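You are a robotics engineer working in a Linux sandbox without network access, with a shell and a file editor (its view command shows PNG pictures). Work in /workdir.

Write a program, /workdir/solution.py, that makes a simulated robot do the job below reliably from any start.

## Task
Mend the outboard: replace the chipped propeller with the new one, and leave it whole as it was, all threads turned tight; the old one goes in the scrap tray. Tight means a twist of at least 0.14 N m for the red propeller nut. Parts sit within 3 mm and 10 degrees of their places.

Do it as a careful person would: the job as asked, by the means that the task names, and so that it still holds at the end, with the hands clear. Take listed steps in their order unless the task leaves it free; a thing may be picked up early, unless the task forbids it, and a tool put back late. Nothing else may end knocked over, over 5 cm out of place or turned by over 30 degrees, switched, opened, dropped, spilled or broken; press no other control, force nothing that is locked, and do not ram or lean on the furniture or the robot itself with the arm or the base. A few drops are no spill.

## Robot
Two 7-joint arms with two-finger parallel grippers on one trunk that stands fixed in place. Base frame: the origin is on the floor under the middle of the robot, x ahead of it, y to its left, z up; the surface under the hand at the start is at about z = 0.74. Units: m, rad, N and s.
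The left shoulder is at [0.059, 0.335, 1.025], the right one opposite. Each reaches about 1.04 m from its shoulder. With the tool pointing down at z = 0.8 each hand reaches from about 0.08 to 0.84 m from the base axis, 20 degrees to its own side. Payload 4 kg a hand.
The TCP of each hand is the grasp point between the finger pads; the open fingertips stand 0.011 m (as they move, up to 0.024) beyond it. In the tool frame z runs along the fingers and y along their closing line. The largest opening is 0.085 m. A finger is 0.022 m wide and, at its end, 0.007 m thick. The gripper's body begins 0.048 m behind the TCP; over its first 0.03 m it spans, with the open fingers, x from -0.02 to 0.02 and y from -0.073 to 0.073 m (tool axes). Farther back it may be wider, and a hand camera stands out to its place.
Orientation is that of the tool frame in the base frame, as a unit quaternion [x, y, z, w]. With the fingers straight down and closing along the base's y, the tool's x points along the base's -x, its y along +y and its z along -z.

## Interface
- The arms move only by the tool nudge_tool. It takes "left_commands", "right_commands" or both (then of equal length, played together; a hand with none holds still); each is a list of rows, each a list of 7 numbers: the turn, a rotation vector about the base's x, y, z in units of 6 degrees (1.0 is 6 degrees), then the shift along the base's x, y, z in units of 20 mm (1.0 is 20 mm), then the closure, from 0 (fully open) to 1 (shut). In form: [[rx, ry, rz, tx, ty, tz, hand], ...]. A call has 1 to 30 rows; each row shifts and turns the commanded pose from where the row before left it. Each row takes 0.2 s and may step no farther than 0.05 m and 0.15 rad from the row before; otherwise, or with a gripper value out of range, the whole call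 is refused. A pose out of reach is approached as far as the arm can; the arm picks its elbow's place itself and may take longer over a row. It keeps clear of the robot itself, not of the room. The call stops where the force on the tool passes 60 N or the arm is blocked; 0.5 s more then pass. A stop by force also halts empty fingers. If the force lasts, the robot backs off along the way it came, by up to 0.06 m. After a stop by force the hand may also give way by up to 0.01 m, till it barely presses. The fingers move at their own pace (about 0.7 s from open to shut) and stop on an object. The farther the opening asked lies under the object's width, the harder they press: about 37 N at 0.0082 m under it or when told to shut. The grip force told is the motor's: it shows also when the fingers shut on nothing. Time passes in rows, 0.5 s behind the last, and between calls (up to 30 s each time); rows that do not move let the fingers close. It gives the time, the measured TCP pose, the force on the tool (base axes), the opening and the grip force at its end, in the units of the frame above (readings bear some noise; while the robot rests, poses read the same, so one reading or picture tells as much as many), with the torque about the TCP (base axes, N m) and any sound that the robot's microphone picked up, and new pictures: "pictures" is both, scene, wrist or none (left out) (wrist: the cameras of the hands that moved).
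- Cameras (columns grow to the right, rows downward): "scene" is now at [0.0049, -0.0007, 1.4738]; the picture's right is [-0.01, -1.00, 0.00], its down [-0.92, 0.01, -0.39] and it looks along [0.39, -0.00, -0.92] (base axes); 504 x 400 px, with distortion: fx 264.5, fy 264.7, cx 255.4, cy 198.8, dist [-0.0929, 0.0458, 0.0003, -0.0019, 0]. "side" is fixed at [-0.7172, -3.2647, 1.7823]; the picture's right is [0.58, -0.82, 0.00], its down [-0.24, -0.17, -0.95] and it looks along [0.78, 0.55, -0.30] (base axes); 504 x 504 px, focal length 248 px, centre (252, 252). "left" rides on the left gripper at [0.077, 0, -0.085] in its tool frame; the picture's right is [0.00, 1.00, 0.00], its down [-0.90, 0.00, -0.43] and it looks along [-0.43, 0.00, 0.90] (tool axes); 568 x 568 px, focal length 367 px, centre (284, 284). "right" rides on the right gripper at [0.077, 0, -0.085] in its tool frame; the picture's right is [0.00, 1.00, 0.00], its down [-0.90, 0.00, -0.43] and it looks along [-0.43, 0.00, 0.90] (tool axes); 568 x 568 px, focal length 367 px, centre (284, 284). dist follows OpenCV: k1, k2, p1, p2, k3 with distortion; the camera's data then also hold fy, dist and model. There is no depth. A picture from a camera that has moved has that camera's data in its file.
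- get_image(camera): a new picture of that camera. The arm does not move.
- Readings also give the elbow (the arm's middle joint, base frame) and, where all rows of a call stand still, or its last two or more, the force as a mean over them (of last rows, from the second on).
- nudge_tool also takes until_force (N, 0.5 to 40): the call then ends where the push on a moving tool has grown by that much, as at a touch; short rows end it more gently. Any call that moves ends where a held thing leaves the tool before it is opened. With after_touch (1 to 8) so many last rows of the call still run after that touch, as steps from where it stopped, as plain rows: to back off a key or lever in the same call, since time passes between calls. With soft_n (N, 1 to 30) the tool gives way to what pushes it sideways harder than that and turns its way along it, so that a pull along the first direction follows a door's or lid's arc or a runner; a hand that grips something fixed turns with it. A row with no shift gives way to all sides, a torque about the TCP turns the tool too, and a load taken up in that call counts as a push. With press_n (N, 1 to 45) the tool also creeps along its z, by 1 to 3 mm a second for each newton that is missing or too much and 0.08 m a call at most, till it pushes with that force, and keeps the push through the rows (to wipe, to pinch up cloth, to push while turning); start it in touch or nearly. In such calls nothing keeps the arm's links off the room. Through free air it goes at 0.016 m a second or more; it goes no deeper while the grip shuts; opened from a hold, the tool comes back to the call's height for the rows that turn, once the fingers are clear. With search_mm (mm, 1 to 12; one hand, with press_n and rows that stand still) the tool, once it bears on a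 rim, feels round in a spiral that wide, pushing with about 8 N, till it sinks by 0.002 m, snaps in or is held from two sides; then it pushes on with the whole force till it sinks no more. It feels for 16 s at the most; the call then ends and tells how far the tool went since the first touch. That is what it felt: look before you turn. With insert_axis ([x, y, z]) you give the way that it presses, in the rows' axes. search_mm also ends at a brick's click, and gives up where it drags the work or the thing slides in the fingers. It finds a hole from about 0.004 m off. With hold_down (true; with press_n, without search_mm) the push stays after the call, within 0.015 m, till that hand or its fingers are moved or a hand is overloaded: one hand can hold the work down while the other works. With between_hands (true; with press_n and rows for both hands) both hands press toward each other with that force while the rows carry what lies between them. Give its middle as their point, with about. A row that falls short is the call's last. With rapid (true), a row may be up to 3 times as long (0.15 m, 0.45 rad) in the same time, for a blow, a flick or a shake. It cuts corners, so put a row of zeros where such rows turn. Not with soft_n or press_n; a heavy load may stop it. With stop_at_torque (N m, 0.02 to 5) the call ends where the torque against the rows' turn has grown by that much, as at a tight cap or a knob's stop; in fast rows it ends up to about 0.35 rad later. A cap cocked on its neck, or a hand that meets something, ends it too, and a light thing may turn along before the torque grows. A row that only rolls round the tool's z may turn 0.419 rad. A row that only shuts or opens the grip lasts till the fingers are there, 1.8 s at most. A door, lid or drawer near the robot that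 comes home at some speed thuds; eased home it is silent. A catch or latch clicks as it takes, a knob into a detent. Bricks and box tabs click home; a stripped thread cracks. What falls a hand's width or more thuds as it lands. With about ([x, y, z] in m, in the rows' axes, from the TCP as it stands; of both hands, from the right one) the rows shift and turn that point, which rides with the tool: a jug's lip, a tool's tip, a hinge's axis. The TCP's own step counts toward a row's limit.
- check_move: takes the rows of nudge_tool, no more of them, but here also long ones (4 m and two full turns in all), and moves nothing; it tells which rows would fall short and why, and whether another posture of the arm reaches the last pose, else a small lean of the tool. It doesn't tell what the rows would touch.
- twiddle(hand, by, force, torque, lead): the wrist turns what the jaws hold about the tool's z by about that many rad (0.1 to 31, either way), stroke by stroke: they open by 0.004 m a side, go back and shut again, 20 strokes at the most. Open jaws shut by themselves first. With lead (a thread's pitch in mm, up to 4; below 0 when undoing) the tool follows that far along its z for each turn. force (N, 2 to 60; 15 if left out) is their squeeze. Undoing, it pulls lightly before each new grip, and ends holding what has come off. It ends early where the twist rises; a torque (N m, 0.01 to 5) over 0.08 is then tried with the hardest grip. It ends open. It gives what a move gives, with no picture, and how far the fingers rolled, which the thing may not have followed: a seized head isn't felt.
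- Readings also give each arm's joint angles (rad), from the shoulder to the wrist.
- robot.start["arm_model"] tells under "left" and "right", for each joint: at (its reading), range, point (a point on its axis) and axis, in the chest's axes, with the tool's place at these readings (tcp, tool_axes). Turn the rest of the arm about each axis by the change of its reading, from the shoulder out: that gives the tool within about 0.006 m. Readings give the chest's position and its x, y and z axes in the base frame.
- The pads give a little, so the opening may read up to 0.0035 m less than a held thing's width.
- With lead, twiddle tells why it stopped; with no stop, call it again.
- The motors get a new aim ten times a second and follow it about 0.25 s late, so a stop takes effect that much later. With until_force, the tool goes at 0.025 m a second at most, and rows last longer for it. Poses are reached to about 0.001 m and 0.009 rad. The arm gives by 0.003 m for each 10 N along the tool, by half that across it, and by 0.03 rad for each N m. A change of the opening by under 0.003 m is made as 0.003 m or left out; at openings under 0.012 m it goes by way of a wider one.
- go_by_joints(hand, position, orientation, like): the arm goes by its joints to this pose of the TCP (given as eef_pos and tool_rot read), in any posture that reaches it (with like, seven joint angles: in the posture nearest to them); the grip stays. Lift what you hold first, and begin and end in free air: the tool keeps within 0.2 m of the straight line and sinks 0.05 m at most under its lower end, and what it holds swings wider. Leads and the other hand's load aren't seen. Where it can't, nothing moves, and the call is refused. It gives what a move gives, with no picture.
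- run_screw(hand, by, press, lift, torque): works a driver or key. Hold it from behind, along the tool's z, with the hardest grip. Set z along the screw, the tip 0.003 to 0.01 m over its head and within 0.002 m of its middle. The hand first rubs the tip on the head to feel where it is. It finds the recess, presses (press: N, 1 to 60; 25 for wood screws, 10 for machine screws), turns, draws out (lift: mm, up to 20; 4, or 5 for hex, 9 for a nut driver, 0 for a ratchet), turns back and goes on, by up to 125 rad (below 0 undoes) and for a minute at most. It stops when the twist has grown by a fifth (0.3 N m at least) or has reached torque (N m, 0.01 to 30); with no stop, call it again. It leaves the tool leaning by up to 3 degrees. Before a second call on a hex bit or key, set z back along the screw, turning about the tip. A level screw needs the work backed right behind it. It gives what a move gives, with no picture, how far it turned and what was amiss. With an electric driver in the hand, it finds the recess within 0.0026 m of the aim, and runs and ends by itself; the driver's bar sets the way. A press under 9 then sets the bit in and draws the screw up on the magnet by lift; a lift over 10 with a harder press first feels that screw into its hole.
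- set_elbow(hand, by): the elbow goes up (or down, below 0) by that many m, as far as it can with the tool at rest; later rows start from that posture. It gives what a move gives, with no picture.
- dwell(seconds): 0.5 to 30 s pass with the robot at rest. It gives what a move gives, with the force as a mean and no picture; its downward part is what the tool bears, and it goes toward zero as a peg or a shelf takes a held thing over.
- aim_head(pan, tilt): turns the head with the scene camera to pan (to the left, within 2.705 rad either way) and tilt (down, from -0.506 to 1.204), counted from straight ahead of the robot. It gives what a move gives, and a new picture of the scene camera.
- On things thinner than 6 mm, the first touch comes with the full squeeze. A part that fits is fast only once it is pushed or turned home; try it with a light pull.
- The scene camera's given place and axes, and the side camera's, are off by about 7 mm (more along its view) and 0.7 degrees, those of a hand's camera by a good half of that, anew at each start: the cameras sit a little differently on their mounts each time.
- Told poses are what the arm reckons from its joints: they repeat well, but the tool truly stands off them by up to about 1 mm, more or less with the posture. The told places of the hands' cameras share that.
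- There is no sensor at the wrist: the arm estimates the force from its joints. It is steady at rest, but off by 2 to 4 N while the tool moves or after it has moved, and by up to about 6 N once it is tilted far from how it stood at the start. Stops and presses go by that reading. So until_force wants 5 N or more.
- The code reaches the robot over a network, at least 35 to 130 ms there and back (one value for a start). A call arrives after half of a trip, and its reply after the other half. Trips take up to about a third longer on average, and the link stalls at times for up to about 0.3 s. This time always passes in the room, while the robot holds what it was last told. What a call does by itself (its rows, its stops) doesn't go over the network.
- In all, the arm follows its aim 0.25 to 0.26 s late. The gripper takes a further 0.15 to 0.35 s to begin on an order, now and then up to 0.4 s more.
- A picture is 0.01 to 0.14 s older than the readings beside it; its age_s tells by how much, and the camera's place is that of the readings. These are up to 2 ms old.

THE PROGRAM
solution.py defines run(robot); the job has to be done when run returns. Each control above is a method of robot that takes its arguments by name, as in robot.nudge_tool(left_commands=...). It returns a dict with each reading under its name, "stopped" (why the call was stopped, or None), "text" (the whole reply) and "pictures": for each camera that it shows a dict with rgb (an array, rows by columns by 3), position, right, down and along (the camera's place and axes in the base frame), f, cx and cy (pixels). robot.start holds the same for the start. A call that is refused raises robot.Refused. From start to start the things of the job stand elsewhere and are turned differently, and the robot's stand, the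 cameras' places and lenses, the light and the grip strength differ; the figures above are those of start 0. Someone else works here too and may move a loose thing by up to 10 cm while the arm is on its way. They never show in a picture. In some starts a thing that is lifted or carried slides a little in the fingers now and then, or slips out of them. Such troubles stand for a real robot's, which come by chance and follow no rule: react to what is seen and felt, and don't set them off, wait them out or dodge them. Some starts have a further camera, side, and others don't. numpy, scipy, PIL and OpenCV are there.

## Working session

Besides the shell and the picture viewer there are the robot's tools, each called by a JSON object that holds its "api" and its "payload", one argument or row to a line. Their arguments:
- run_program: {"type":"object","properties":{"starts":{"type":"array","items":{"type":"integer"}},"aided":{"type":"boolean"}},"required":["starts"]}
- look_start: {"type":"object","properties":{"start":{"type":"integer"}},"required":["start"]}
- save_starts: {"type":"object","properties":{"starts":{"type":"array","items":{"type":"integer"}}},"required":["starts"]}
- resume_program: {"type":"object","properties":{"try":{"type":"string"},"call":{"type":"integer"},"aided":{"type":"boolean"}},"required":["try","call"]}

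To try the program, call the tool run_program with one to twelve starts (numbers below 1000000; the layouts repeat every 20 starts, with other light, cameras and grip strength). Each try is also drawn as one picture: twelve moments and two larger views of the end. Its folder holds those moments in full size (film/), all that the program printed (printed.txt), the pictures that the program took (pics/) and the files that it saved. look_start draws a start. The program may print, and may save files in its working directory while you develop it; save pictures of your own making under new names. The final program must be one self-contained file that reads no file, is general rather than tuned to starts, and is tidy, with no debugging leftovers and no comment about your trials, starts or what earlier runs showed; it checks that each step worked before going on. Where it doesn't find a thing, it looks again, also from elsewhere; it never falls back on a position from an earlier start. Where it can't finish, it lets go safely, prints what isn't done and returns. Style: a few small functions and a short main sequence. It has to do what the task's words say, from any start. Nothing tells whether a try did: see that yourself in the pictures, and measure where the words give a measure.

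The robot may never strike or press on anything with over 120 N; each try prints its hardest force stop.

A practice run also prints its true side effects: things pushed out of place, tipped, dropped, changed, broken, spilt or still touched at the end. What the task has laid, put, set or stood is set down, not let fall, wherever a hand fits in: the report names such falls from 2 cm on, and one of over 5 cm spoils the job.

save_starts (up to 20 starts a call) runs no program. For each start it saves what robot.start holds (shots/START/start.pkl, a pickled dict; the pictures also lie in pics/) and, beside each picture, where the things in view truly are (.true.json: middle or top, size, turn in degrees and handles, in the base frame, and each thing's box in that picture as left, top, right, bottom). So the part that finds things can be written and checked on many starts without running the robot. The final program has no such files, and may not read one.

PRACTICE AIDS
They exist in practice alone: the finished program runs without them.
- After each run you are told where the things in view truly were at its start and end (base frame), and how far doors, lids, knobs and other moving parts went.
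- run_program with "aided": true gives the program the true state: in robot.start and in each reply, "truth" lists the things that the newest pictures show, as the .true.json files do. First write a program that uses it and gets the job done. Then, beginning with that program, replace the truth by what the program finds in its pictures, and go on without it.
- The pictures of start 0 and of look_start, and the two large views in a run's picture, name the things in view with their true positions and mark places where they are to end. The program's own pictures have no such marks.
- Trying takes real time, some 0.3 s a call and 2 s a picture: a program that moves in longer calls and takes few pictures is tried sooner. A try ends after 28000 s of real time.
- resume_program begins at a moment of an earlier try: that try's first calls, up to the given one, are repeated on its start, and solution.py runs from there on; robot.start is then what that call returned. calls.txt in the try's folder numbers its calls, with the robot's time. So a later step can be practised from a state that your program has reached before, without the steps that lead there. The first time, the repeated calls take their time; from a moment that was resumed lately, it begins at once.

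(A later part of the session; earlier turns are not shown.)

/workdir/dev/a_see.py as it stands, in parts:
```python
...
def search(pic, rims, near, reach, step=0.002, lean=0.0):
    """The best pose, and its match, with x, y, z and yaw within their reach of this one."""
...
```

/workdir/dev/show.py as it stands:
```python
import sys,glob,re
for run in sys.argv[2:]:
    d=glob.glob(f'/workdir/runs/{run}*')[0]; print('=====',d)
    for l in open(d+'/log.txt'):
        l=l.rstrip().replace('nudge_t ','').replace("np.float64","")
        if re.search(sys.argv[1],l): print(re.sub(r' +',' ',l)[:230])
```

```bash
cd /workdir/dev; cat > ctx.py <<'E'
import sys,glob,re
pat,b,a=sys.argv[1],int(sys.argv[2]),int(sys.argv[3])
for run in sys.argv[4:]:
  for d in sorted(glob.glob(f'/workdir/runs/{run}')):
    L=[l.rstrip() for l in open(d+'/log.txt') if ' look ' not in l and not l.startswith(('  File','    ','Traceback'))]
    for k,l in enumerate(L):
        if re.search(pat,l):
            print('=====',d)
            for m in L[max(0,k-b):k+a+1]: print(re.sub(r' +',' ',re.sub(r'tint \[[^\]]*\]| ?stopped in|; the commanded.*?(?= \[|$)','',m.replace('nudge_t ','')))[:175])
E
python3 ctx.py '^The.*(slipped|askew)' 5 7 '020_*'
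```

```text
===== /workdir/runs/020_start10
#78 t340 r [0.4737, -0.1059, 0.9252] [-0.3 -0.1 0. ] F [0.7, 0.1, -0.7] w 0.0551 0.0 E 1.3471
#79 t344 r {'until_force': 6} [0.4736, -0.1057, 0.8947] [-0.3 -0.1 0. ] F [0.4, 0.2, 0.4] w 0.0551 0.1 E 1.3369
#80 t345 r [0.4736, -0.1056, 0.8947] [-0.3 -0.1 -0.1] F [0.3, 0.5, 0.8] w 0.0373 31.1 E 1.3369
#81 t347 r [0.4736, -0.1059, 0.9334] [-0.3 0.1 0.3] F [-0.3, -0.7, -1.9] w 0.0373 30.8 E 1.35
#82 t349 r [0.3582, -0.1753, 0.9343] [ 0.1 0. -0.2] F [0.6, 0.2, -0.7] w 0.0 23.8 E 1.4061 STOP row 6 (right hand): the held thing left the tool ['heard: thud']
The anode: it has slipped from the fingers.
#83 t350 r [0.358, -0.1755, 0.9344] [ 0.1 0.1 -0.2] F [1.1, 0.3, -0.2] w 0.02 0.0 E 1.4061 ['heard: thud, thud']
#84 t351 r [0.3572, -0.1755, 0.9495] [ 0.1 0.1 -0.2] F [0.2, 0.0, -1.8] w 0.02 0.1 E 1.4099
#85 t352 r [0.3586, -0.1757, 0.9499] [ 0.1 -0.5 0.3] F [-0.5, -0.8, -1.5] w 0.02 0.0 E 1.4112
 bench anode 0.34 tcp [ 12.1 -78.7 209.3] z 0.74 yaw -57.0 tilt 0.0 err ([334.3, -84.1, 694.0], 'yaw', 67.0, 'tilt', 0)
#87 t355 r [0.3536, -0.155, 0.9496] [ 0.1 0.1 -0.2] F [-0.1, -2.6, 0.5] w 0.02 0.1 E 1.4081
 bench anode 0.35 tcp [ 5.8 -96.6 210. ] z 0.74 yaw -75.0 tilt 0.0 err ([333.6, -83.5, 694.0], 'yaw', 67.0, 'tilt', 0)
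#89 t358 r [0.353, -0.306, 0.951] [-0.3 0. 0. ] F [-0.2, 0.5, -1.0] w 0.02 0.0 E 1.4182
===== /workdir/runs/020_start11
#78 t348 r [0.4723, 0.0442, 0.9342] [ 0.1 -0. 0.1] F [-0.3, 0.7, -1.9] w 0.0371 42.7 E 1.3249
#79 t350 r [0.3471, -0.0299, 0.9343] [-0.5 0.3 -0.3] F [0.5, 1.5, -1.9] w 0.0371 43.4 E 1.3949
 held anode 0.59 tcp [-0.5 -0.3 26.5] z 0.9078 yaw -12.0 tilt 0.4 err ([-0.5, -0.3, -1.2], 'yaw', -90.0, 'tilt', 0)
#81 t353 r [0.3466, -0.0294, 0.8115] [-0.5 -0.2 0.1] F [-0.4, 0.2, -1.6] w 0.0371 43.1 E 1.3509
#82 t355 r {'until_force': 6} [0.3467, -0.0295, 0.7946] [-0.5 -0.1 0.1] F [-0.5, 1.5, -1.4] w 0.0 25.2 E 1.3429 STOP row 9 (right hand): the held thing left the tool
The anode: it has slipped from the fingers.
#83 t356 r [0.3469, -0.0295, 0.7944] [-0.5 -0.1 0.1] F [-0.2, 1.5, -1.4] w 0.0199 0.1 E 1.3429
#84 t359 r [0.3468, -0.0294, 0.9504] [-0.5 -0.2 0.1] F [-0.3, 1.3, -2.4] w 0.0199 0.1 E 1.399
#85 t360 r [0.347, -0.0294, 0.9503] [0.1 0.3 0.1] F [-0.5, -0.6, -0.3] w 0.0199 0.2 E 1.3979
 bench anode 0.63 tcp [-10.8 0.8 210.2] z 0.74 yaw 22.0 tilt 0.0 err ([-0.5, -1.2, -0.0], 'yaw', -90.0, 'tilt', 0)
#87 t363 r [0.3561, -0.0286, 0.9493] [ 0.1 -0.1 -0.5] F [1.3, 0.4, -2.6] w 0.0549 0.2 E 1.3951
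#88 t365 r [0.3565, -0.0282, 0.8] [ 0.1 -0.2 0.1] F [-0.7, 0.8, -0.6] w 0.0549 0.0 E 1.341
 near anode 0.51 tcp [ 0.2 0.2 60.2] z 0.7398 yaw 63.0 tilt 0.0 err ([-0.4, -0.8, -0.2], 'yaw', -90.0, 'tilt', 0)
===== /workdir/runs/020_start11
 near new propeller 0.66 tcp [ 0.3 -0.4 74.3] z 0.7394 yaw 79.0 tilt 0.0 err ([-0.9, 1.2, -0.6], 'yaw', -100.0, 'tilt', 0)
#161 t504 l [0.4128, 0.2187, 0.8089] [79.1 -0.1 -0.2] F [-1.1, 0.5, 1.6] w 0.0693 0.0 E 1.197
#162 t507 l {'until_force': 6} [0.4129, 0.2189, 0.7795] [79.1 -0.1 -0.2] F [-1.7, 1.4, 2.5] w 0.0693 0.1 E 1.1809
#163 t509 l [0.4129, 0.2189, 0.7795] [79.1 -0.1 -0.1] F [-2.0, 1.7, 2.4] w 0.0511 42.4 E 1.1809
#164 t511 l [0.4133, 0.2187, 0.8494] [79.1 0. 0. ] F [-1.8, 0.2, -0.5] w 0.0403 0.0 E 1.2211 STOP row 10 (left hand): the held thing left the tool
The new propeller: it has slipped from the fingers.
#165 t513 l [0.4132, 0.2188, 0.8492] [79.1 -0.1 0.1] F [-2.2, 0.0, -0.3] w 0.0605 0.1 E 1.2209
#166 t515 l [0.4131, 0.2188, 0.9502] [79.1 -0.1 0.1] F [-0.9, -0.3, -0.5] w 0.0605 0.1 E 1.2729
#167 t517 l [0.4132, 0.2188, 0.9502] [52.7 0.1 -0.1] F [-0.3, 1.1, 1.1] w 0.0605 0.1 E 1.2431
#168 t518 l [0.4133, 0.219, 0.95] [26.2 0. -0.1] F [-1.9, 1.0, -0.5] w 0.0605 0.1 E 1.21
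#169 t520 l [0.4133, 0.2187, 0.9502] [0.3 0. 0. ] F [-0.8, -0.1, -0.4] w 0.0605 0.1 E 1.2069
 bench new propeller 0.63 tcp [ -0.4 -4.9 210.2] z 0.74 yaw -89.0 tilt 0.0 err ([0.7, 1.8, -0.0], 'yaw', -88.0, 'tilt', 0)
#171 t524 l [0.413, 0.2168, 0.9502] [30.4 -0.1 0.2] F [-1.2, -0.4, -0.9] w 0.0696 0.0 E 1.2429
===== /workdir/runs/020_start13
 near washer 0.7 tcp [ 0.8 0.4 60.3] z 0.7397 yaw 51.0 tilt 0.0 err ([-0.4, -1.0, -0.3], 'yaw', -90.0, 'tilt', 0)
#172 t528 r [0.2987, -0.1068, 0.7953] [0. 0. 0.] F [0.3, -0.6, -0.2] w 0.0476 0.0 E 1.3552
#173 t532 r {'until_force': 6} [0.2991, -0.1064, 0.7649] [0. 0. 0.] F [0.4, -1.6, -0.2] w 0.0476 0.0 E 1.3398
#174 t533 r [0.2991, -0.1064, 0.7649] [0. 0. 0.] F [0.4, -1.7, 0.0] w 0.029 33.6 E 1.3398
#175 t535 r [0.2988, -0.107, 0.8146] [-0. -0.1 0.1] F [-0.6, -1.0, -0.7] w 0.0 24.4 E 1.3651 STOP row 8 (right hand): the held thing left the tool
The washer: it has slipped from the fingers.
#176 t537 r [0.2986, -0.1068, 0.8147] [-0. -0.1 0.1] F [-0.7, -0.9, -1.1] w 0.0199 0.1 E 1.3651
#177 t539 r [0.299, -0.1068, 0.9503] [-0. -0.1 0.1] F [0.3, -1.3, -1.5] w 0.0199 0.0 E 1.4121
#178 t540 r [0.2989, -0.1069, 0.9501] [-0. -0.1 0.1] F [0.3, -1.4, -1.5] w 0.0199 0.0 E 1.4118
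 bench washer 0.62 tcp [ -0. -2.6 210.1] z 0.74 yaw -62.0 tilt 0.0 err ([0.3, -1.1, 0.0], 'yaw', -90.0, 'tilt', 0)
#180 t542 r [0.2989, -0.109, 0.9496] [-0. 0.1 -0.3] F [1.1, -2.3, -0.2] w 0.0469 0.1 E 1.4111
#181 t544 r [0.2991, -0.1095, 0.7994] [-0. 0.1 -0.1] F [0.8, -2.2, -0.1] w 0.0469 0.1 E 1.3581
 near washer 0.7 tcp [ 0.3 0. 59.4] z 0.74 yaw -16.0 tilt 0.0 err ([-0.3, -1.6, -0.0], 'yaw', -90.0, 'tilt', 0)
===== /workdir/runs/020_start9
#214 t613 r {'until_force': 6} [0.3469, -0.1062, 0.7668] [-0.3 0.2 0.1] F [-0.4, 0.8, 1.7] w 0.0496 0.0 E 1.308
#215 t614 r [0.3469, -0.1061, 0.7668] [-0.3 0.2 0.1] F [-0.5, 0.7, 2.0] w 0.0316 35.4 E 1.308
#216 t620 r [0.3463, -0.1064, 0.9355] [-0.3 -0.3 -0.1] F [-0.1, 2.1, -1.7] w 0.0316 35.3 E 1.3809
#217 t622 r [0.473, 0.0442, 0.9357] [ 0. 0. -0.1] F [-0.8, -1.5, -0.5] w 0.0316 35.8 E 1.29
 held nut 0.58 tcp [-2.3 -1.2 28.8] z 0.9069 yaw 60.0 tilt 1.6 err ([1.0, -1.0, -1.6], 'yaw', -90.0, 'tilt', 0)
The nut: it sits askew in the fingers.
#219 t624 r [0.4728, 0.044, 0.9379] [ 0.1 0. -0.1] F [0.7, 0.1, 0.6] w 0.0316 36.0 E 1.2908
#220 t626 r [0.3478, -0.1064, 0.9377] [0. 0.2 0. ] F [-0.7, 2.2, 0.0] w 0.0316 36.0 E 1.378
#221 t628 r [0.3472, -0.1058, 0.8134] [-0. -0.1 0.1] F [0.4, 0.8, 1.9] w 0.0316 35.8 E 1.3331
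#222 t634 r {'until_force': 6} [0.3478, -0.1052, 0.7667] [ 0.1 -0.1 0.1] F [-0.8, -0.2, 0.0] w 0.0316 35.8 E 1.3102 STOP row 27 (right hand): the force on the tool changed by 
#223 t635 r [0.3475, -0.1061, 0.7666] [ 0.1 -0.1 0.1] F [-1.0, 1.8, 0.0] w 0.0521 0.0 E 1.3102
#224 t636 r [0.3475, -0.1061, 0.7666] [ 0.1 -0.1 0.1] F [-0.9, 1.8, -0.1] w 0.0719 0.0 E 1.3102
#225 t640 r [0.3471, -0.1059, 0.9504] [ 0.1 -0.2 0.1] F [-1.2, 1.2, -0.8] w 0.0719 0.0 E 1.3861
```

```bash
cd /workdir/dev; for r in ../runs/020_*; do echo $r $(grep -E '^#[0-9]+ t[0-9]+ \S+ l ' $r/log.txt | tail -n +10 | grep -oE 'E [0-9.]+' | sort | tail -1) $(grep -oE 'hardest[^N]*N' $r/log.txt | tail -1) $(grep -E 'PULL|PUSH' $r/log.txt); done; python3 show.py 'held' 020_start{1,2,7,9,11,12,13} | grep -v look | sed 's/tint.*err//'
```

```text
../runs/020_start1 E 1.3011 PULL [ 5.5 6.9 -17.5] PUSH [-1.1 3.4 17.6]
../runs/020_start10 E 1.2949
../runs/020_start11 E 1.2928 PULL [ 5.7 6.8 -21.4] PUSH [-2.3 2.8 15.9]
../runs/020_start12 E 1.3041 PULL [ 3.5 5.2 -13.5] PUSH [-2. 4.1 20.9]
../runs/020_start13 E 1.3049 PULL [ -0.9 1. -17.1] PUSH [-2.5 4.6 16.9]
../runs/020_start2 E 1.293 PULL [ 0.2 0.9 -13.8] PUSH [ 0.5 -1.4 11.7]
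../runs/020_start7 E 1.303 PULL [ 2.5 -2.9 -9.7] PUSH [-0.8 1.7 13.9]
../runs/020_start9 E 1.2961 PULL [ 1.7 2.8 -14.3] PUSH [-0.6 2.4 21.3]
===== /workdir/runs/020_start11
#59 t315 twiddle r {'by': -25, 'force': 30, 'lead': -1.5, 'torque': 0.6} [0.4736, 0.0449, 0.9295] [50.1 0.3 -0.4] F [0.8, 1.4, -1.2] w 0.0318 43.1 E 1.306 STOP it has come off its thread and is still held ['fingers rolled: -12.566
 held nut 0.59 tcp [-0.1 -0.1 32.5] z 0.9028 yaw -61.0 tilt 0.7  ([0.3, -0.5, -0.7], 'yaw', -91.0, 'tilt', 0)
 held anode 0.59 tcp [-0.5 -0.3 26.5] z 0.9078 yaw -12.0 tilt 0.4  ([-0.5, -0.3, -1.2], 'yaw', -90.0, 'tilt', 0)
#82 t355 r {'until_force': 6} [0.3467, -0.0295, 0.7946] [-0.5 -0.1 0.1] F [-0.5, 1.5, -1.4] w 0.0 25.2 E 1.3429 STOP stopped in row 9 (right hand): the held thing left the tool; the commanded pose is now the measured one
 held anode 0.59 tcp [-0.2 -0.2 26. ] z 0.9082 yaw -8.0 tilt 0.6  ([-0.5, -0.1, -0.8], 'yaw', -91.0, 'tilt', 0)
 held washer 0.59 tcp [-0.5 -0. 26.1] z 0.9071 yaw -75.0 tilt 3.7  ([0.0, -0.0, -0.9], 'yaw', -90.0, 'tilt', 0)
#164 t511 l [0.4133, 0.2187, 0.8494] [79.1 0. 0. ] F [-1.8, 0.2, -0.5] w 0.0403 0.0 E 1.2211 STOP stopped in row 10 (left hand): the held thing left the tool; the commanded pose is now the measured one
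 held new propeller 0.68 tcp [-0.2 0.2 39.9] z 0.9079 yaw 90.0 tilt 0.2  ([-0.3, 1.7, -1.1], 'yaw', -89.0, 'tilt', 0)
 held washer 0.67 tcp [-1.4 -0.5 27. ] z 0.9068 yaw -50.0 tilt 1.1  ([0.4, -0.3, -2.2], 'yaw', -90.0, 'tilt', 0)
 held anode 0.57 tcp [-0.2 -0.2 25.3] z 0.9078 yaw -36.0 tilt 0.3  ([-0.3, -0.5, -1.2], 'yaw', -90.0, 'tilt', 0)
 held nut 0.63 tcp [-1.1 -0.4 28.4] z 0.9077 yaw 58.0 tilt 1.9  ([-0.1, -0.1, -0.8], 'yaw', -91.0, 'tilt', 1)
===== /workdir/runs/020_start2
#59 t317 twiddle r {'by': -25, 'force': 30, 'lead': -1.5, 'torque': 0.6} [0.4728, 0.0454, 0.9275] [49.1 -0.1 0.7] F [0.0, -0.9, -1.0] w 0.0316 33.7 E 1.305 STOP it has come off its thread and is still held ['fingers rolled: -12.56
 held nut 0.6 tcp [-0.8 0.1 30.4] z 0.9052 yaw 1.0 tilt 0.8  ([0.4, 0.8, -1.3], 'yaw', -89.0, 'tilt', 1)
 held anode 0.62 tcp [-0.4 0.3 25.5] z 0.9082 yaw -3.0 tilt 0.5  ([0.8, 0.6, -0.8], 'yaw', -90.0, 'tilt', 0)
 held washer 0.61 tcp [-0.7 0.5 26.2] z 0.9069 yaw -78.0 tilt 2.0  ([0.9, 0.4, -1.1], 'yaw', -90.0, 'tilt', 1)
 held new propeller 0.67 tcp [-1.1 -0.5 39.9] z 0.9082 yaw 89.0 tilt 0.1  ([1.6, -0.1, -0.8], 'yaw', 90.0, 'tilt', 0)
 held washer 0.63 tcp [-0.2 0.2 26. ] z 0.9079 yaw 27.0 tilt 1.9  ([0.6, 0.7, -1.1], 'yaw', -90.0, 'tilt', 1)
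 held anode 0.65 tcp [-0.1 -0.1 25.5] z 0.9075 yaw 25.0 tilt 0.2  ([0.6, 0.1, -0.5], 'yaw', -90.0, 'tilt', 0)
 held nut 0.59 tcp [-0.8 0.2 27.7] z 0.9078 yaw -60.0 tilt 0.2  ([0.9, 1.0, -0.7], 'yaw', -91.0, 'tilt', 0)
===== /workdir/runs/020_start7
#59 t316 twiddle r {'by': -25, 'force': 30, 'lead': -1.5, 'torque': 0.6} [0.423, -0.0053, 0.9281] [71. -0. -0.7] F [-0.8, -0.9, 0.0] w 0.0316 34.7 E 1.3179 STOP it has come off its thread and is still held ['fingers rolled: -12.56
 held nut 0.56 tcp [-1.2 -0.5 31.2] z 0.9039 yaw -1.0 tilt 0.3  ([1.5, -0.1, -1.6], 'yaw', -91.0, 'tilt', 1)
 held anode 0.59 tcp [-0.2 -0.5 28.4] z 0.9053 yaw 6.0 tilt 0.9  ([0.6, -0.9, -0.7], 'yaw', -90.0, 'tilt', 0)
 held washer 0.56 tcp [-1.3 -0.3 25.7] z 0.908 yaw 66.0 tilt 2.9  ([0.8, -0.1, -1.0], 'yaw', -90.0, 'tilt', 0)
 held new propeller 0.61 tcp [-0.2 0.3 39.2] z 0.9081 yaw 91.0 tilt 0.2  ([-0.1, -1.2, -0.9], 'yaw', -89.0, 'tilt', 0)
 held washer 0.7 tcp [-0.5 -0.2 26.5] z 0.9078 yaw 41.0 tilt 1.3  ([1.7, -0.7, -1.2], 'yaw', -90.0, 'tilt', 0)
 held anode 0.59 tcp [ 0. -0.4 25.3] z 0.9086 yaw 70.0 tilt 0.7  ([0.7, -0.1, -0.4], 'yaw', -90.0, 'tilt', 1)
 held nut 0.6 tcp [-1. -0.2 28.5] z 0.9077 yaw -60.0 tilt 1.3  ([1.5, 0.1, -0.8], 'yaw', -90.0, 'tilt', 0)
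===== /workdir/runs/020_start9
#59 t319 twiddle r {'by': -25, 'force': 30, 'lead': -1.5, 'torque': 0.6} [0.4725, 0.0446, 0.9289] [50.7 -0.4 -0.2] F [0.6, 0.8, -1.2] w 0.0319 36.0 E 1.3069 STOP it has come off its thread and is still held ['fingers rolled: -12.5
 held nut 0.57 tcp [-0.8 -1.3 31.8] z 0.9047 yaw -61.0 tilt 1.2  ([0.6, -1.7, -0.9], 'yaw', -90.0, 'tilt', 0)
 held anode 0.57 tcp [-0.5 -1.1 26.1] z 0.9074 yaw 65.0 tilt 0.7  ([0.1, -1.0, -1.6], 'yaw', -90.0, 'tilt', 0)
 held washer 0.59 tcp [-1. -0.8 25.5] z 0.908 yaw -2.0 tilt 1.7  ([-0.3, -0.9, -1.0], 'yaw', -90.0, 'tilt', 0)
 held new propeller 0.68 tcp [-2.3 1.2 40.4] z 0.9069 yaw 90.0 tilt 0.1  ([-0.6, 0.4, -1.1], 'yaw', 91.0, 'tilt', 0)
 held washer 0.59 tcp [-0.5 -1.3 26.3] z 0.9062 yaw 58.0 tilt 2.6  ([0.6, -0.8, -1.8], 'yaw', -90.0, 'tilt', 0)
 held anode 0.59 tcp [-1.4 -1.4 25.2] z 0.9074 yaw -83.0 tilt 0.8  ([-0.3, -1.5, -0.6], 'yaw', -90.0, 'tilt', 0)
 held nut 0.58 tcp [-2.3 -1.2 28.8] z 0.9069 yaw 60.0 tilt 1.6  ([1.0, -1.0, -1.6], 'yaw', -90.0, 'tilt', 0)
 held nut 0.58 tcp [-0.6 -1.7 27.8] z 0.9072 yaw 59.0 tilt 2.4  ([0.9, -1.2, -1.3], 'yaw', -90.0, 'tilt', 1)
===== /workdir/runs/020_start11
#59 t315 twiddle r {'by': -25, 'force': 30, 'lead': -1.5, 'torque': 0.6} [0.4736, 0.0449, 0.9295] [50.1 0.3 -0.4] F [0.8, 1.4, -1.2] w 0.0318 43.1 E 1.306 STOP it has come off its thread and is still held ['fingers rolled: -12.566
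 held nut 0.59 tcp [-0.1 -0.1 32.5] z 0.9028 yaw -61.0 tilt 0.7  ([0.3, -0.5, -0.7], 'yaw', -91.0, 'tilt', 0)
 held anode 0.59 tcp [-0.5 -0.3 26.5] z 0.9078 yaw -12.0 tilt 0.4  ([-0.5, -0.3, -1.2], 'yaw', -90.0, 'tilt', 0)
#82 t355 r {'until_force': 6} [0.3467, -0.0295, 0.7946] [-0.5 -0.1 0.1] F [-0.5, 1.5, -1.4] w 0.0 25.2 E 1.3429 STOP stopped in row 9 (right hand): the held thing left the tool; the commanded pose is now the measured one
 held anode 0.59 tcp [-0.2 -0.2 26. ] z 0.9082 yaw -8.0 tilt 0.6  ([-0.5, -0.1, -0.8], 'yaw', -91.0, 'tilt', 0)
 held washer 0.59 tcp [-0.5 -0. 26.1] z 0.9071 yaw -75.0 tilt 3.7  ([0.0, -0.0, -0.9], 'yaw', -90.0, 'tilt', 0)
#164 t511 l [0.4133, 0.2187, 0.8494] [79.1 0. 0. ] F [-1.8, 0.2, -0.5] w 0.0403 0.0 E 1.2211 STOP stopped in row 10 (left hand): the held thing left the tool; the commanded pose is now the measured one
 held new propeller 0.68 tcp [-0.2 0.2 39.9] z 0.9079 yaw 90.0 tilt 0.2  ([-0.3, 1.7, -1.1], 'yaw', -89.0, 'tilt', 0)
 held washer 0.67 tcp [-1.4 -0.5 27. ] z 0.9068 yaw -50.0 tilt 1.1  ([0.4, -0.3, -2.2], 'yaw', -90.0, 'tilt', 0)
 held anode 0.57 tcp [-0.2 -0.2 25.3] z 0.9078 yaw -36.0 tilt 0.3  ([-0.3, -0.5, -1.2], 'yaw', -90.0, 'tilt', 0)
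 held nut 0.63 tcp [-1.1 -0.4 28.4] z 0.9077 yaw 58.0 tilt 1.9  ([-0.1, -0.1, -0.8], 'yaw', -91.0, 'tilt', 1)
===== /workdir/runs/020_start12
#59 t314 twiddle r {'by': -25, 'force': 30, 'lead': -1.5, 'torque': 0.6} [0.423, -0.0056, 0.927] [69.8 -0.4 0.4] F [0.3, 0.8, -0.1] w 0.0316 31.0 E 1.315 STOP it has come off its thread and is still held ['fingers rolled: -12.566'
 held nut 0.55 tcp [-0.8 -0.5 29.6] z 0.9069 yaw -61.0 tilt 1.6  ([0.0, -0.5, -0.6], 'yaw', -91.0, 'tilt', 1)
 held anode 0.57 tcp [ 0.1 0.1 25.9] z 0.9079 yaw -82.0 tilt 1.4  ([-0.6, -0.1, -0.1], 'yaw', -90.0, 'tilt', 0)
 held washer 0.58 tcp [ 0.1 -0.3 24.6] z 0.9081 yaw 63.0 tilt 2.0  ([-1.0, -0.2, -0.9], 'yaw', -90.0, 'tilt', 0)
 held new propeller 0.65 tcp [-2.7 0.1 39.5] z 0.9078 yaw 90.0 tilt 0.1  ([-0.3, 1.9, -1.2], 'yaw', -89.0, 'tilt', 0)
 held washer 0.68 tcp [-2.6 -0. 27.1] z 0.9062 yaw 27.0 tilt 2.4  ([0.5, -0.4, -2.8], 'yaw', -90.0, 'tilt', 1)
 held anode 0.58 tcp [ 0.5 0. 24.9] z 0.909 yaw 7.0 tilt 0.3  ([-0.5, -0.7, -1.0], 'yaw', -90.0, 'tilt', 0)
 held nut 0.6 tcp [-0.4 -0.1 27.8] z 0.9085 yaw 0.0 tilt 1.1  ([0.3, -1.1, -1.0], 'yaw', -90.0, 'tilt', 0)
===== /workdir/runs/020_start13
#58 t312 twiddle r {'by': -25, 'force': 30, 'lead': -1.5, 'torque': 0.6} [0.4229, -0.104, 0.9285] [70. -0.1 -0.3] F [0.3, -1.1, 0.6] w 0.0315 33.7 E 1.3 STOP it has come off its thread and is still held ['fingers rolled: -12.566',
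 held nut 0.56 tcp [-1.2 -1.5 32.2] z 0.9035 yaw 0.0 tilt 1.4  ([1.5, -1.1, -2.0], 'yaw', -91.0, 'tilt', 1)
 held anode 0.54 tcp [-0.9 -1.2 26.5] z 0.9074 yaw -34.0 tilt 1.1  ([0.9, -1.1, -1.6], 'yaw', -90.0, 'tilt', 0)
 held washer 0.56 tcp [-0.8 -1.2 24.7] z 0.9091 yaw -77.0 tilt 0.9  ([0.3, -0.8, 0.1], 'yaw', -90.0, 'tilt', 1)
 held new propeller 0.65 tcp [-1.4 1.1 39.3] z 0.9075 yaw 90.0 tilt 0.4  ([-1.0, 0.9, -0.5], 'yaw', -89.0, 'tilt', 0)
#175 t535 r [0.2988, -0.107, 0.8146] [-0. -0.1 0.1] F [-0.6, -1.0, -0.7] w 0.0 24.4 E 1.3651 STOP stopped in row 8 (right hand): the held thing left the tool; the commanded pose is now the measured one
 held washer 0.68 tcp [-2. -1.2 28.1] z 0.9055 yaw -43.0 tilt 3.6  ([1.6, -1.1, -3.5], 'yaw', -90.0, 'tilt', 1)
 held anode 0.52 tcp [-0.7 -1.8 26.1] z 0.9067 yaw 63.0 tilt 0.6  ([0.9, -1.3, -1.3], 'yaw', -90.0, 'tilt', 0)
 held nut 0.59 tcp [-1.2 -1.5 28.1] z 0.9067 yaw 61.0 tilt 1.2  ([1.0, -1.2, -1.8], 'yaw', -90.0, 'tilt', 0)
```

```bash
cd /workdir/dev; wc -l *.py; cat a_see.py
```

```text
  249 a_see.py
  162 b_move.py
   30 ba.py
   50 base.py
   39 blade.py
  258 c_job.py
   14 cal2.py
   28 cord.py
    9 ctx.py
   27 data.py
    7 dev_util.py
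   62 duck.py
   18 e1.py
    3 e2.py
   15 e3.py
    9 e4.py
   30 e5.py
    3 e6.py
   76 fit.py
   28 geo.py
   44 headcal.py
   19 mont.py
   22 ortho.py
   32 rope.py
    6 show.py
   34 statics.py
   19 t1.py
   15 t2.py
   15 t3.py
    8 t4.py
   22 t5.py
    6 tail.py
   21 tune2.py
   23 tune3.py
   16 tune4.py
   35 tune5.py
   26 tune_nut.py
    6 x1.py
    8 x2.py
   19 x3.py
   18 x4.py
   35 z_log.py
 1566 total
"""Replace the outboard's chipped propeller.

The right hand strips the shaft, parks the small parts on the bench and scraps the old
propeller; the left hand fits the new one; the right hand builds the stack up again.
A pose is [x, y, z, yaw, pitch, roll] of the middle of a part's underside.
"""
from collections import namedtuple
from contextlib import suppress

import cv2
import numpy as np
from scipy.optimize import least_squares
from scipy.spatial.transform import Rotation as Rot

BENCH = 0.74
TRAY_FLOOR = BENCH + 0.003
SHAFT_TIP = BENCH + 0.154
CARRY = SHAFT_TIP + 0.015       # height of a carried part's underside
CORD_END = 1.41                 # a pull cord hangs down to here, beside the left arm
PITCH_MM = 1.5
LEAN = 0.7                      # a hand that leans so lets the shoulder pull a tight propeller off
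TIGHT = 0.25                    # N m on the nut
GOOD = 0.42                     # a match from here on is the thing itself
TRIES = 6
QUARTER = np.pi / 2
UP = np.array([0.0, 0.0, 1.0])


class Trouble(Exception):
    """A step did not work."""


# ---------------------------------------------------------------- the parts

ALL, NEAR, SIDES = (-2, 2), (0.3, 2), (-0.7, 0.2)


def loop(points, shown=ALL):
    """An edge as rows of point, tangent, and the range of cosines toward the camera in which it shows."""
    tangents = np.roll(points, -1, 0) - np.roll(points, 1, 0)
    tangents /= np.linalg.norm(tangents, axis=1)[:, None]
    return np.c_[points, tangents, np.tile(shown, (len(points), 1))]


def ring(radius, z, shown=ALL, lobes=0.0, n=48):
    a = np.linspace(0, 2 * np.pi, n, endpoint=False)
    r = radius - lobes * np.cos(6 * a)
    return loop(np.c_[r * np.cos(a), r * np.sin(a), np.full(n, z)], shown)


def outline(corners, shown=ALL, between=3):
    corners = np.array(corners) / 1000
    at = np.arange(len(corners) * between) / between
    return loop(np.transpose([np.interp(at, range(len(corners)), c, period=len(corners)) for c in corners.T]), shown)


def rectangle(x, y, z, shown=ALL):
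    return outline([(x, y, z), (-x, y, z), (-x, -y, z), (x, -y, z)], shown, between=16)


BLADE = outline([(43, -18.6, 4), (57.5, -25, 4), (63, -27, 4.6), (79, -28, 7), (90, -21.3, 11.6), (92, -10.3, 14.6),
                 (84.3, 3.6, 18.4), (77, 11.4, 21), (65, 17.7, 23), (50, 18, 25.4), (44, 16.7, 26.6)])[1:-3]

# seat: height of the underside on the shaft; hold: height of the TCP over the underside.
Part = namedtuple("Part", "name width height seat hold tint good rims")
NUT = Part("nut", 0.0316, 0.019, BENCH + 0.144, 0.027, (0.95, 0.1), GOOD, np.vstack([
    ring(0.0126, 0.018, ALL, 0.001), ring(0.016, 0.013, SIDES, 0.0015), ring(0.0158, 0.0015, NEAR, 0.0015)]))
ANODE = Part("anode", 0.0372, 0.014, BENCH + 0.130, 0.025, (0.0, 0.0), 0.38, np.vstack([
    ring(0.0173, 0.014), ring(0.0186, 0.0124), ring(0.0186, 0.0014, NEAR), ring(0.0065, 0.014, n=24)]))
WASHER = Part("washer", 0.0292, 0.008, BENCH + 0.122, 0.025, (0.28, 0.72), 0.38, np.vstack([
    ring(0.0146, 0.0072, (-2, 0.3)), ring(0.0146, 0.0008, (0, 2)), ring(0.0056, 0.0078, (0, 2))]))
NEW = Part("new propeller", 0.0512, 0.034, BENCH + 0.088, 0.039, (0.0, 0.0), 0.35, np.vstack([
    ring(0.0235, 0.034), ring(0.0255, 0.032), ring(0.036, 0.002, (-0.4, 2)), ring(0.0053, 0.034, n=24),
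    BLADE, BLADE * [-1, -1, 1, -1, -1, 1, 1, 1]]))
OLD = NEW._replace(name="chipped propeller", hold=0.041, tint=(0.04, 0.06), good=0.25)
TRAY = np.vstack([rectangle(124, 74, 30), rectangle(122, 72, 0, NEAR)])


# ---------------------------------------------------------------- cameras

def corrected(pic, fix):
    """The picture with its camera shifted and turned by the error of its mount."""
    axes = np.array([pic["right"], pic["down"], pic["along"]]).T
    right, down, along = (axes @ Rot.from_rotvec(fix[3:]).as_matrix()).T
    return dict(pic, position=pic["position"] + axes @ fix[:3], right=right, down=down, along=along)


def project(pic, points):
    d = np.asarray(points) - pic["position"]
    depth = np.maximum(d @ pic["along"], 1e-3)
    x, y = d @ pic["right"] / depth, d @ pic["down"] / depth
    if "dist" in pic:
        k1, k2, p1, p2, k3 = pic["dist"]
        r = x * x + y * y
        gain = 1 + k1 * r + k2 * r ** 2 + k3 * r ** 3
        x, y = (x * gain + 2 * p1 * x * y + p2 * (r + 2 * x * x),
                y * gain + 2 * p2 * x * y + p1 * (r + 2 * y * y))
    return np.stack([pic["f"] * x + pic["cx"], pic.get("fy", pic["f"]) * y + pic["cy"]], -1)


def on_plane(pic, pixel, z):
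    lens = np.array([[pic["f"], 0, pic["cx"]], [0, pic.get("fy", pic["f"]), pic["cy"]], [0, 0, 1]])
    dist = np.array(pic.get("dist", np.zeros(5)), float)
    x, y = cv2.undistortPoints(np.array([[pixel]], float), lens, dist)[0, 0]
    ray = x * pic["right"] + y * pic["down"] + pic["along"]
    return pic["position"] + ray * (z - pic["position"][2]) / ray[2]


def sample(image, pixels):
    return cv2.remap(image, pixels.astype(np.float32), None, cv2.INTER_LINEAR)


def calibrate(sightings, z, sideways, lengthways):
    """From (picture, point) sightings of one point at height z, which are good to these shares
    of their range: the mount's error, the point's x and y, and the worst miss in such shares."""
    def misses(v):
        rows = [v[:6] / [0.004, 0.004, 0.008, 0.008, 0.008, 0.008]]
        for pic, seen in sightings:
            true, point = corrected(pic, v[:6]), np.r_[v[6:], z]
            rows += [(project(true, point) - project(pic, seen)) / pic["f"] / sideways,
                     [np.log(np.linalg.norm(point - true["position"]) / np.linalg.norm(seen - pic["position"])) / lengthways]]
        return np.concatenate(rows)
    best = least_squares(misses, np.r_[np.zeros(6), sightings[0][1][:2]], x_scale=0.01, loss="soft_l1", f_scale=2)
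    print('   cal', (best.x[:6] * 1000).round(1), best.x[6:].round(4), best.fun[6:].round(1))  #DEV
    return best.x[:6], best.x[6:], np.abs(best.fun[6:]).max()


# ---------------------------------------------------------------- finding things

def edges(pic, blur):
    """The structure tensor of the picture's colour edges."""
    light = cv2.GaussianBlur(np.log(pic["rgb"].astype(np.float32) + 25), (0, 0), blur)
    gy, gx = np.gradient(light * blur, axis=(0, 1))
    return np.dstack([(gx * gx).sum(2), (gx * gy).sum(2), (gy * gy).sum(2)])


def placed(rims, poses):
    turn = Rot.from_euler("ZYX", poses[:, 3:]).as_matrix().transpose(0, 2, 1)
    return rims[:, :3] @ turn + poses[:, None, :3], rims[:, 3:6] @ turn


def match(pic, tensor, rims, poses):
    """For each pose, from 0 to 1, how well the rims lie on edges of the picture."""
    points, tangents = placed(rims, poses)
    pixels = project(pic, points)
    run = project(pic, points + 0.0005 * tangents) - pixels
    tx, ty = np.moveaxis(run / (np.linalg.norm(run, axis=-1, keepdims=True) + 1e-9), -1, 0)
    xx, xy, yy = np.moveaxis(sample(tensor, pixels), -1, 0)
    across = np.clip(xx * ty * ty - 2 * xy * tx * ty + yy * tx * tx, 0, None)
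    strength = np.clip(np.sqrt(across) - np.sqrt(np.clip(xx + yy - across, 0, None)), 0, None)
    out, view = (points - poses[:, None, :3])[..., :2], (pic["position"] - points)[..., :2]
    facing = (out * view).sum(-1) / (np.linalg.norm(out, axis=-1) * np.linalg.norm(view, axis=-1) + 1e-9)
    weight = np.clip(4 * np.minimum(facing - rims[:, 6], rims[:, 7] - facing), 0, 1)
    return (weight * strength / (strength + 0.08)).sum(1) / weight.sum(1)


def refine(pic, rims, pose, spread):
    """The pose near the given one that matches best, and its match."""
    rng = np.random.default_rng(0)
    cov = np.diag(np.square(spread))
    for blur in (2.0, 1.3, 0.9):
        tensor = edges(pic, blur)
        for _ in range(6):
            poses = rng.multivariate_normal(pose, cov, 400, check_valid="ignore")
            scores = match(pic, tensor, rims, poses)
            best = poses[np.argsort(scores)[-40:]]
            pose, cov = best.mean(0), 0.25 * cov + np.cov(best.T)
    return pose, scores.max()


def search(pic, rims, near, reach, step=0.002, lean=0.0):
    """The best pose, and its match, with x, y, z and yaw within their reach of this one."""
    offsets = [np.arange(-r, r + 1e-6, s) for r, s in zip([*reach, 0, 0], [step, step, step, 0.1, 1, 1])]
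    poses = near + np.stack(np.meshgrid(*offsets), -1).reshape(-1, 6)
    tensor, hub = edges(pic, 2.0), rims[np.hypot(rims[:, 0], rims[:, 1]) < 0.04]
    chunks = np.array_split(poses, len(poses) // 2000 + 1)
    scores = np.concatenate([match(pic, tensor, hub if len(hub) else rims, chunk) for chunk in chunks])
    spread, found = [*np.minimum(reach[:3], step), 0.03, lean, lean], []
    for _ in range(3):
        pose = poses[scores.argmax()]
        scores[np.linalg.norm(poses[:, :3] - pose[:3], axis=1) < 2.5 * step] = 0
        turned = pose + np.outer(np.arange(-QUARTER, QUARTER, 0.04), [0, 0, 0, 1, 0, 0])
        found.append(refine(pic, rims, turned[match(pic, tensor, rims, turned).argmax()], spread))
    return max(found, key=lambda fit: fit[1])


def tint(pic, rims, pose):
    """Log red over green and green over blue, somewhat inside the outer rims."""
    radius = np.hypot(rims[:, 0], rims[:, 1])
    inside = rims[radius >= np.quantile(radius, 0.75), :6] * [0.7, 0.7, 1, 1, 1, 1]
    light = np.log(sample(pic["rgb"].astype(np.float32), project(pic, placed(inside, pose[None])[0]))[0] + 8)
    return np.median(-np.diff(light), axis=0)


def red_spots(pic, z):
    """The middles of the red patches that have about the nut's size, were they at this height."""
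    r, g, b = cv2.GaussianBlur(pic["rgb"].astype(np.float32), (0, 0), 0.7).transpose(2, 0, 1)
    red = ((r > 1.7 * g + 4) & (g - b < 0.25 * (r - b))).astype(np.uint8)
    red = cv2.morphologyEx(red, cv2.MORPH_OPEN, np.ones((3, 3)))
    spots = []
    for contour in cv2.findContours(red, cv2.RETR_EXTERNAL, cv2.CHAIN_APPROX_NONE)[0]:
        m = cv2.moments(cv2.convexHull(contour))
        if m["m00"] > 20:
            spot = on_plane(pic, (m["m10"] / m["m00"], m["m01"] / m["m00"]), z)
            ray = spot - pic["position"]
            depth = ray @ pic["along"]
            size = (2 * np.sqrt(m["m00"] / np.pi) + 1) / pic["f"] * np.sqrt(abs(depth) ** 3 / np.linalg.norm(ray))
            if depth > 0 and 0.026 < size < 0.045:
                spots.append(spot)
    return spots


def cord_line(pic):
    """The upright plane through the camera and the tan cord as (normal, offset), if it shows."""
    bearings = np.arctan2(pic["along"][1], pic["along"][0]) + np.radians(np.arange(-46, 46, 0.1))
    b, rise = np.meshgrid(bearings, np.radians(np.arange(36)))
    rays = np.stack([np.cos(b), np.sin(b), np.tan(rise)], -1)
    rgb = sample(pic["rgb"].astype(np.float32), project(pic, pic["position"] + rays))
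    warm = np.median(rgb[..., 0] - rgb[..., 2], axis=0)
    ridge = warm[25:-25] - np.maximum(warm[:-50], warm[50:])
    k = np.argmax(ridge)
    if ridge[k] < 12:
        return None
    weights = np.clip((warm[k:k + 51] - warm[k + 25]) / ridge[k] + 0.7, 0, 0.4)
    bearing = np.average(bearings[k:k + 51], weights=weights)
    normal = np.array([-np.sin(bearing), np.cos(bearing)])
    return np.r_[normal, normal @ pic["position"][:2]]


def survey(robot):
    """With the head camera: its mount's error, the nut on the outboard, and the cord (or None)."""
    def views(*aims):
        return [robot.aim_head(pan=pan, tilt=tilt)["pictures"]["scene"] for pan, tilt in aims]
    z = NUT.seat + NUT.height / 2
    pics = [robot.start["pictures"]["scene"]] + views((-0.75, 1.0), (0.0, 0.5), (0.75, 1.0))
    spots = [(pic, spot) for pic in pics for spot in red_spots(pic, z) if abs(spot[1]) < 0.4 and 0.25 < spot[0] < 0.85]
    groups = [[(pic, spot) for pic, spot in spots if np.linalg.norm(spot - other) < 0.045] for _, other in spots]
    groups = [group for group in groups if len(group) > 1]
    if not groups:
        raise Trouble("the red nut is nowhere to be seen")
    nearest = min(groups, key=lambda group: np.mean([spot[0] for _, spot in group]) - 0.01 * len(group))
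    fix, nut, _ = calibrate(nearest, z, 0.0012, np.inf)
    lines = [cord_line(corrected(pic, fix)) for pic in views((1.5, 0.0), (1.1, 0.0), (0.7, 0.0), (0.3, 0.0))]
    lines = np.array([line for line in lines if line is not None])
    cord = np.linalg.lstsq(lines[:, :2], lines[:, 2], rcond=None)[0] if len(lines) > 1 else None
    robot.aim_head(pan=0.0, tilt=1.0)
    print('   nut', nut, 'cord', None if cord is None else (cord - nut).round(3))  #DEV
    return fix, nut, cord
```

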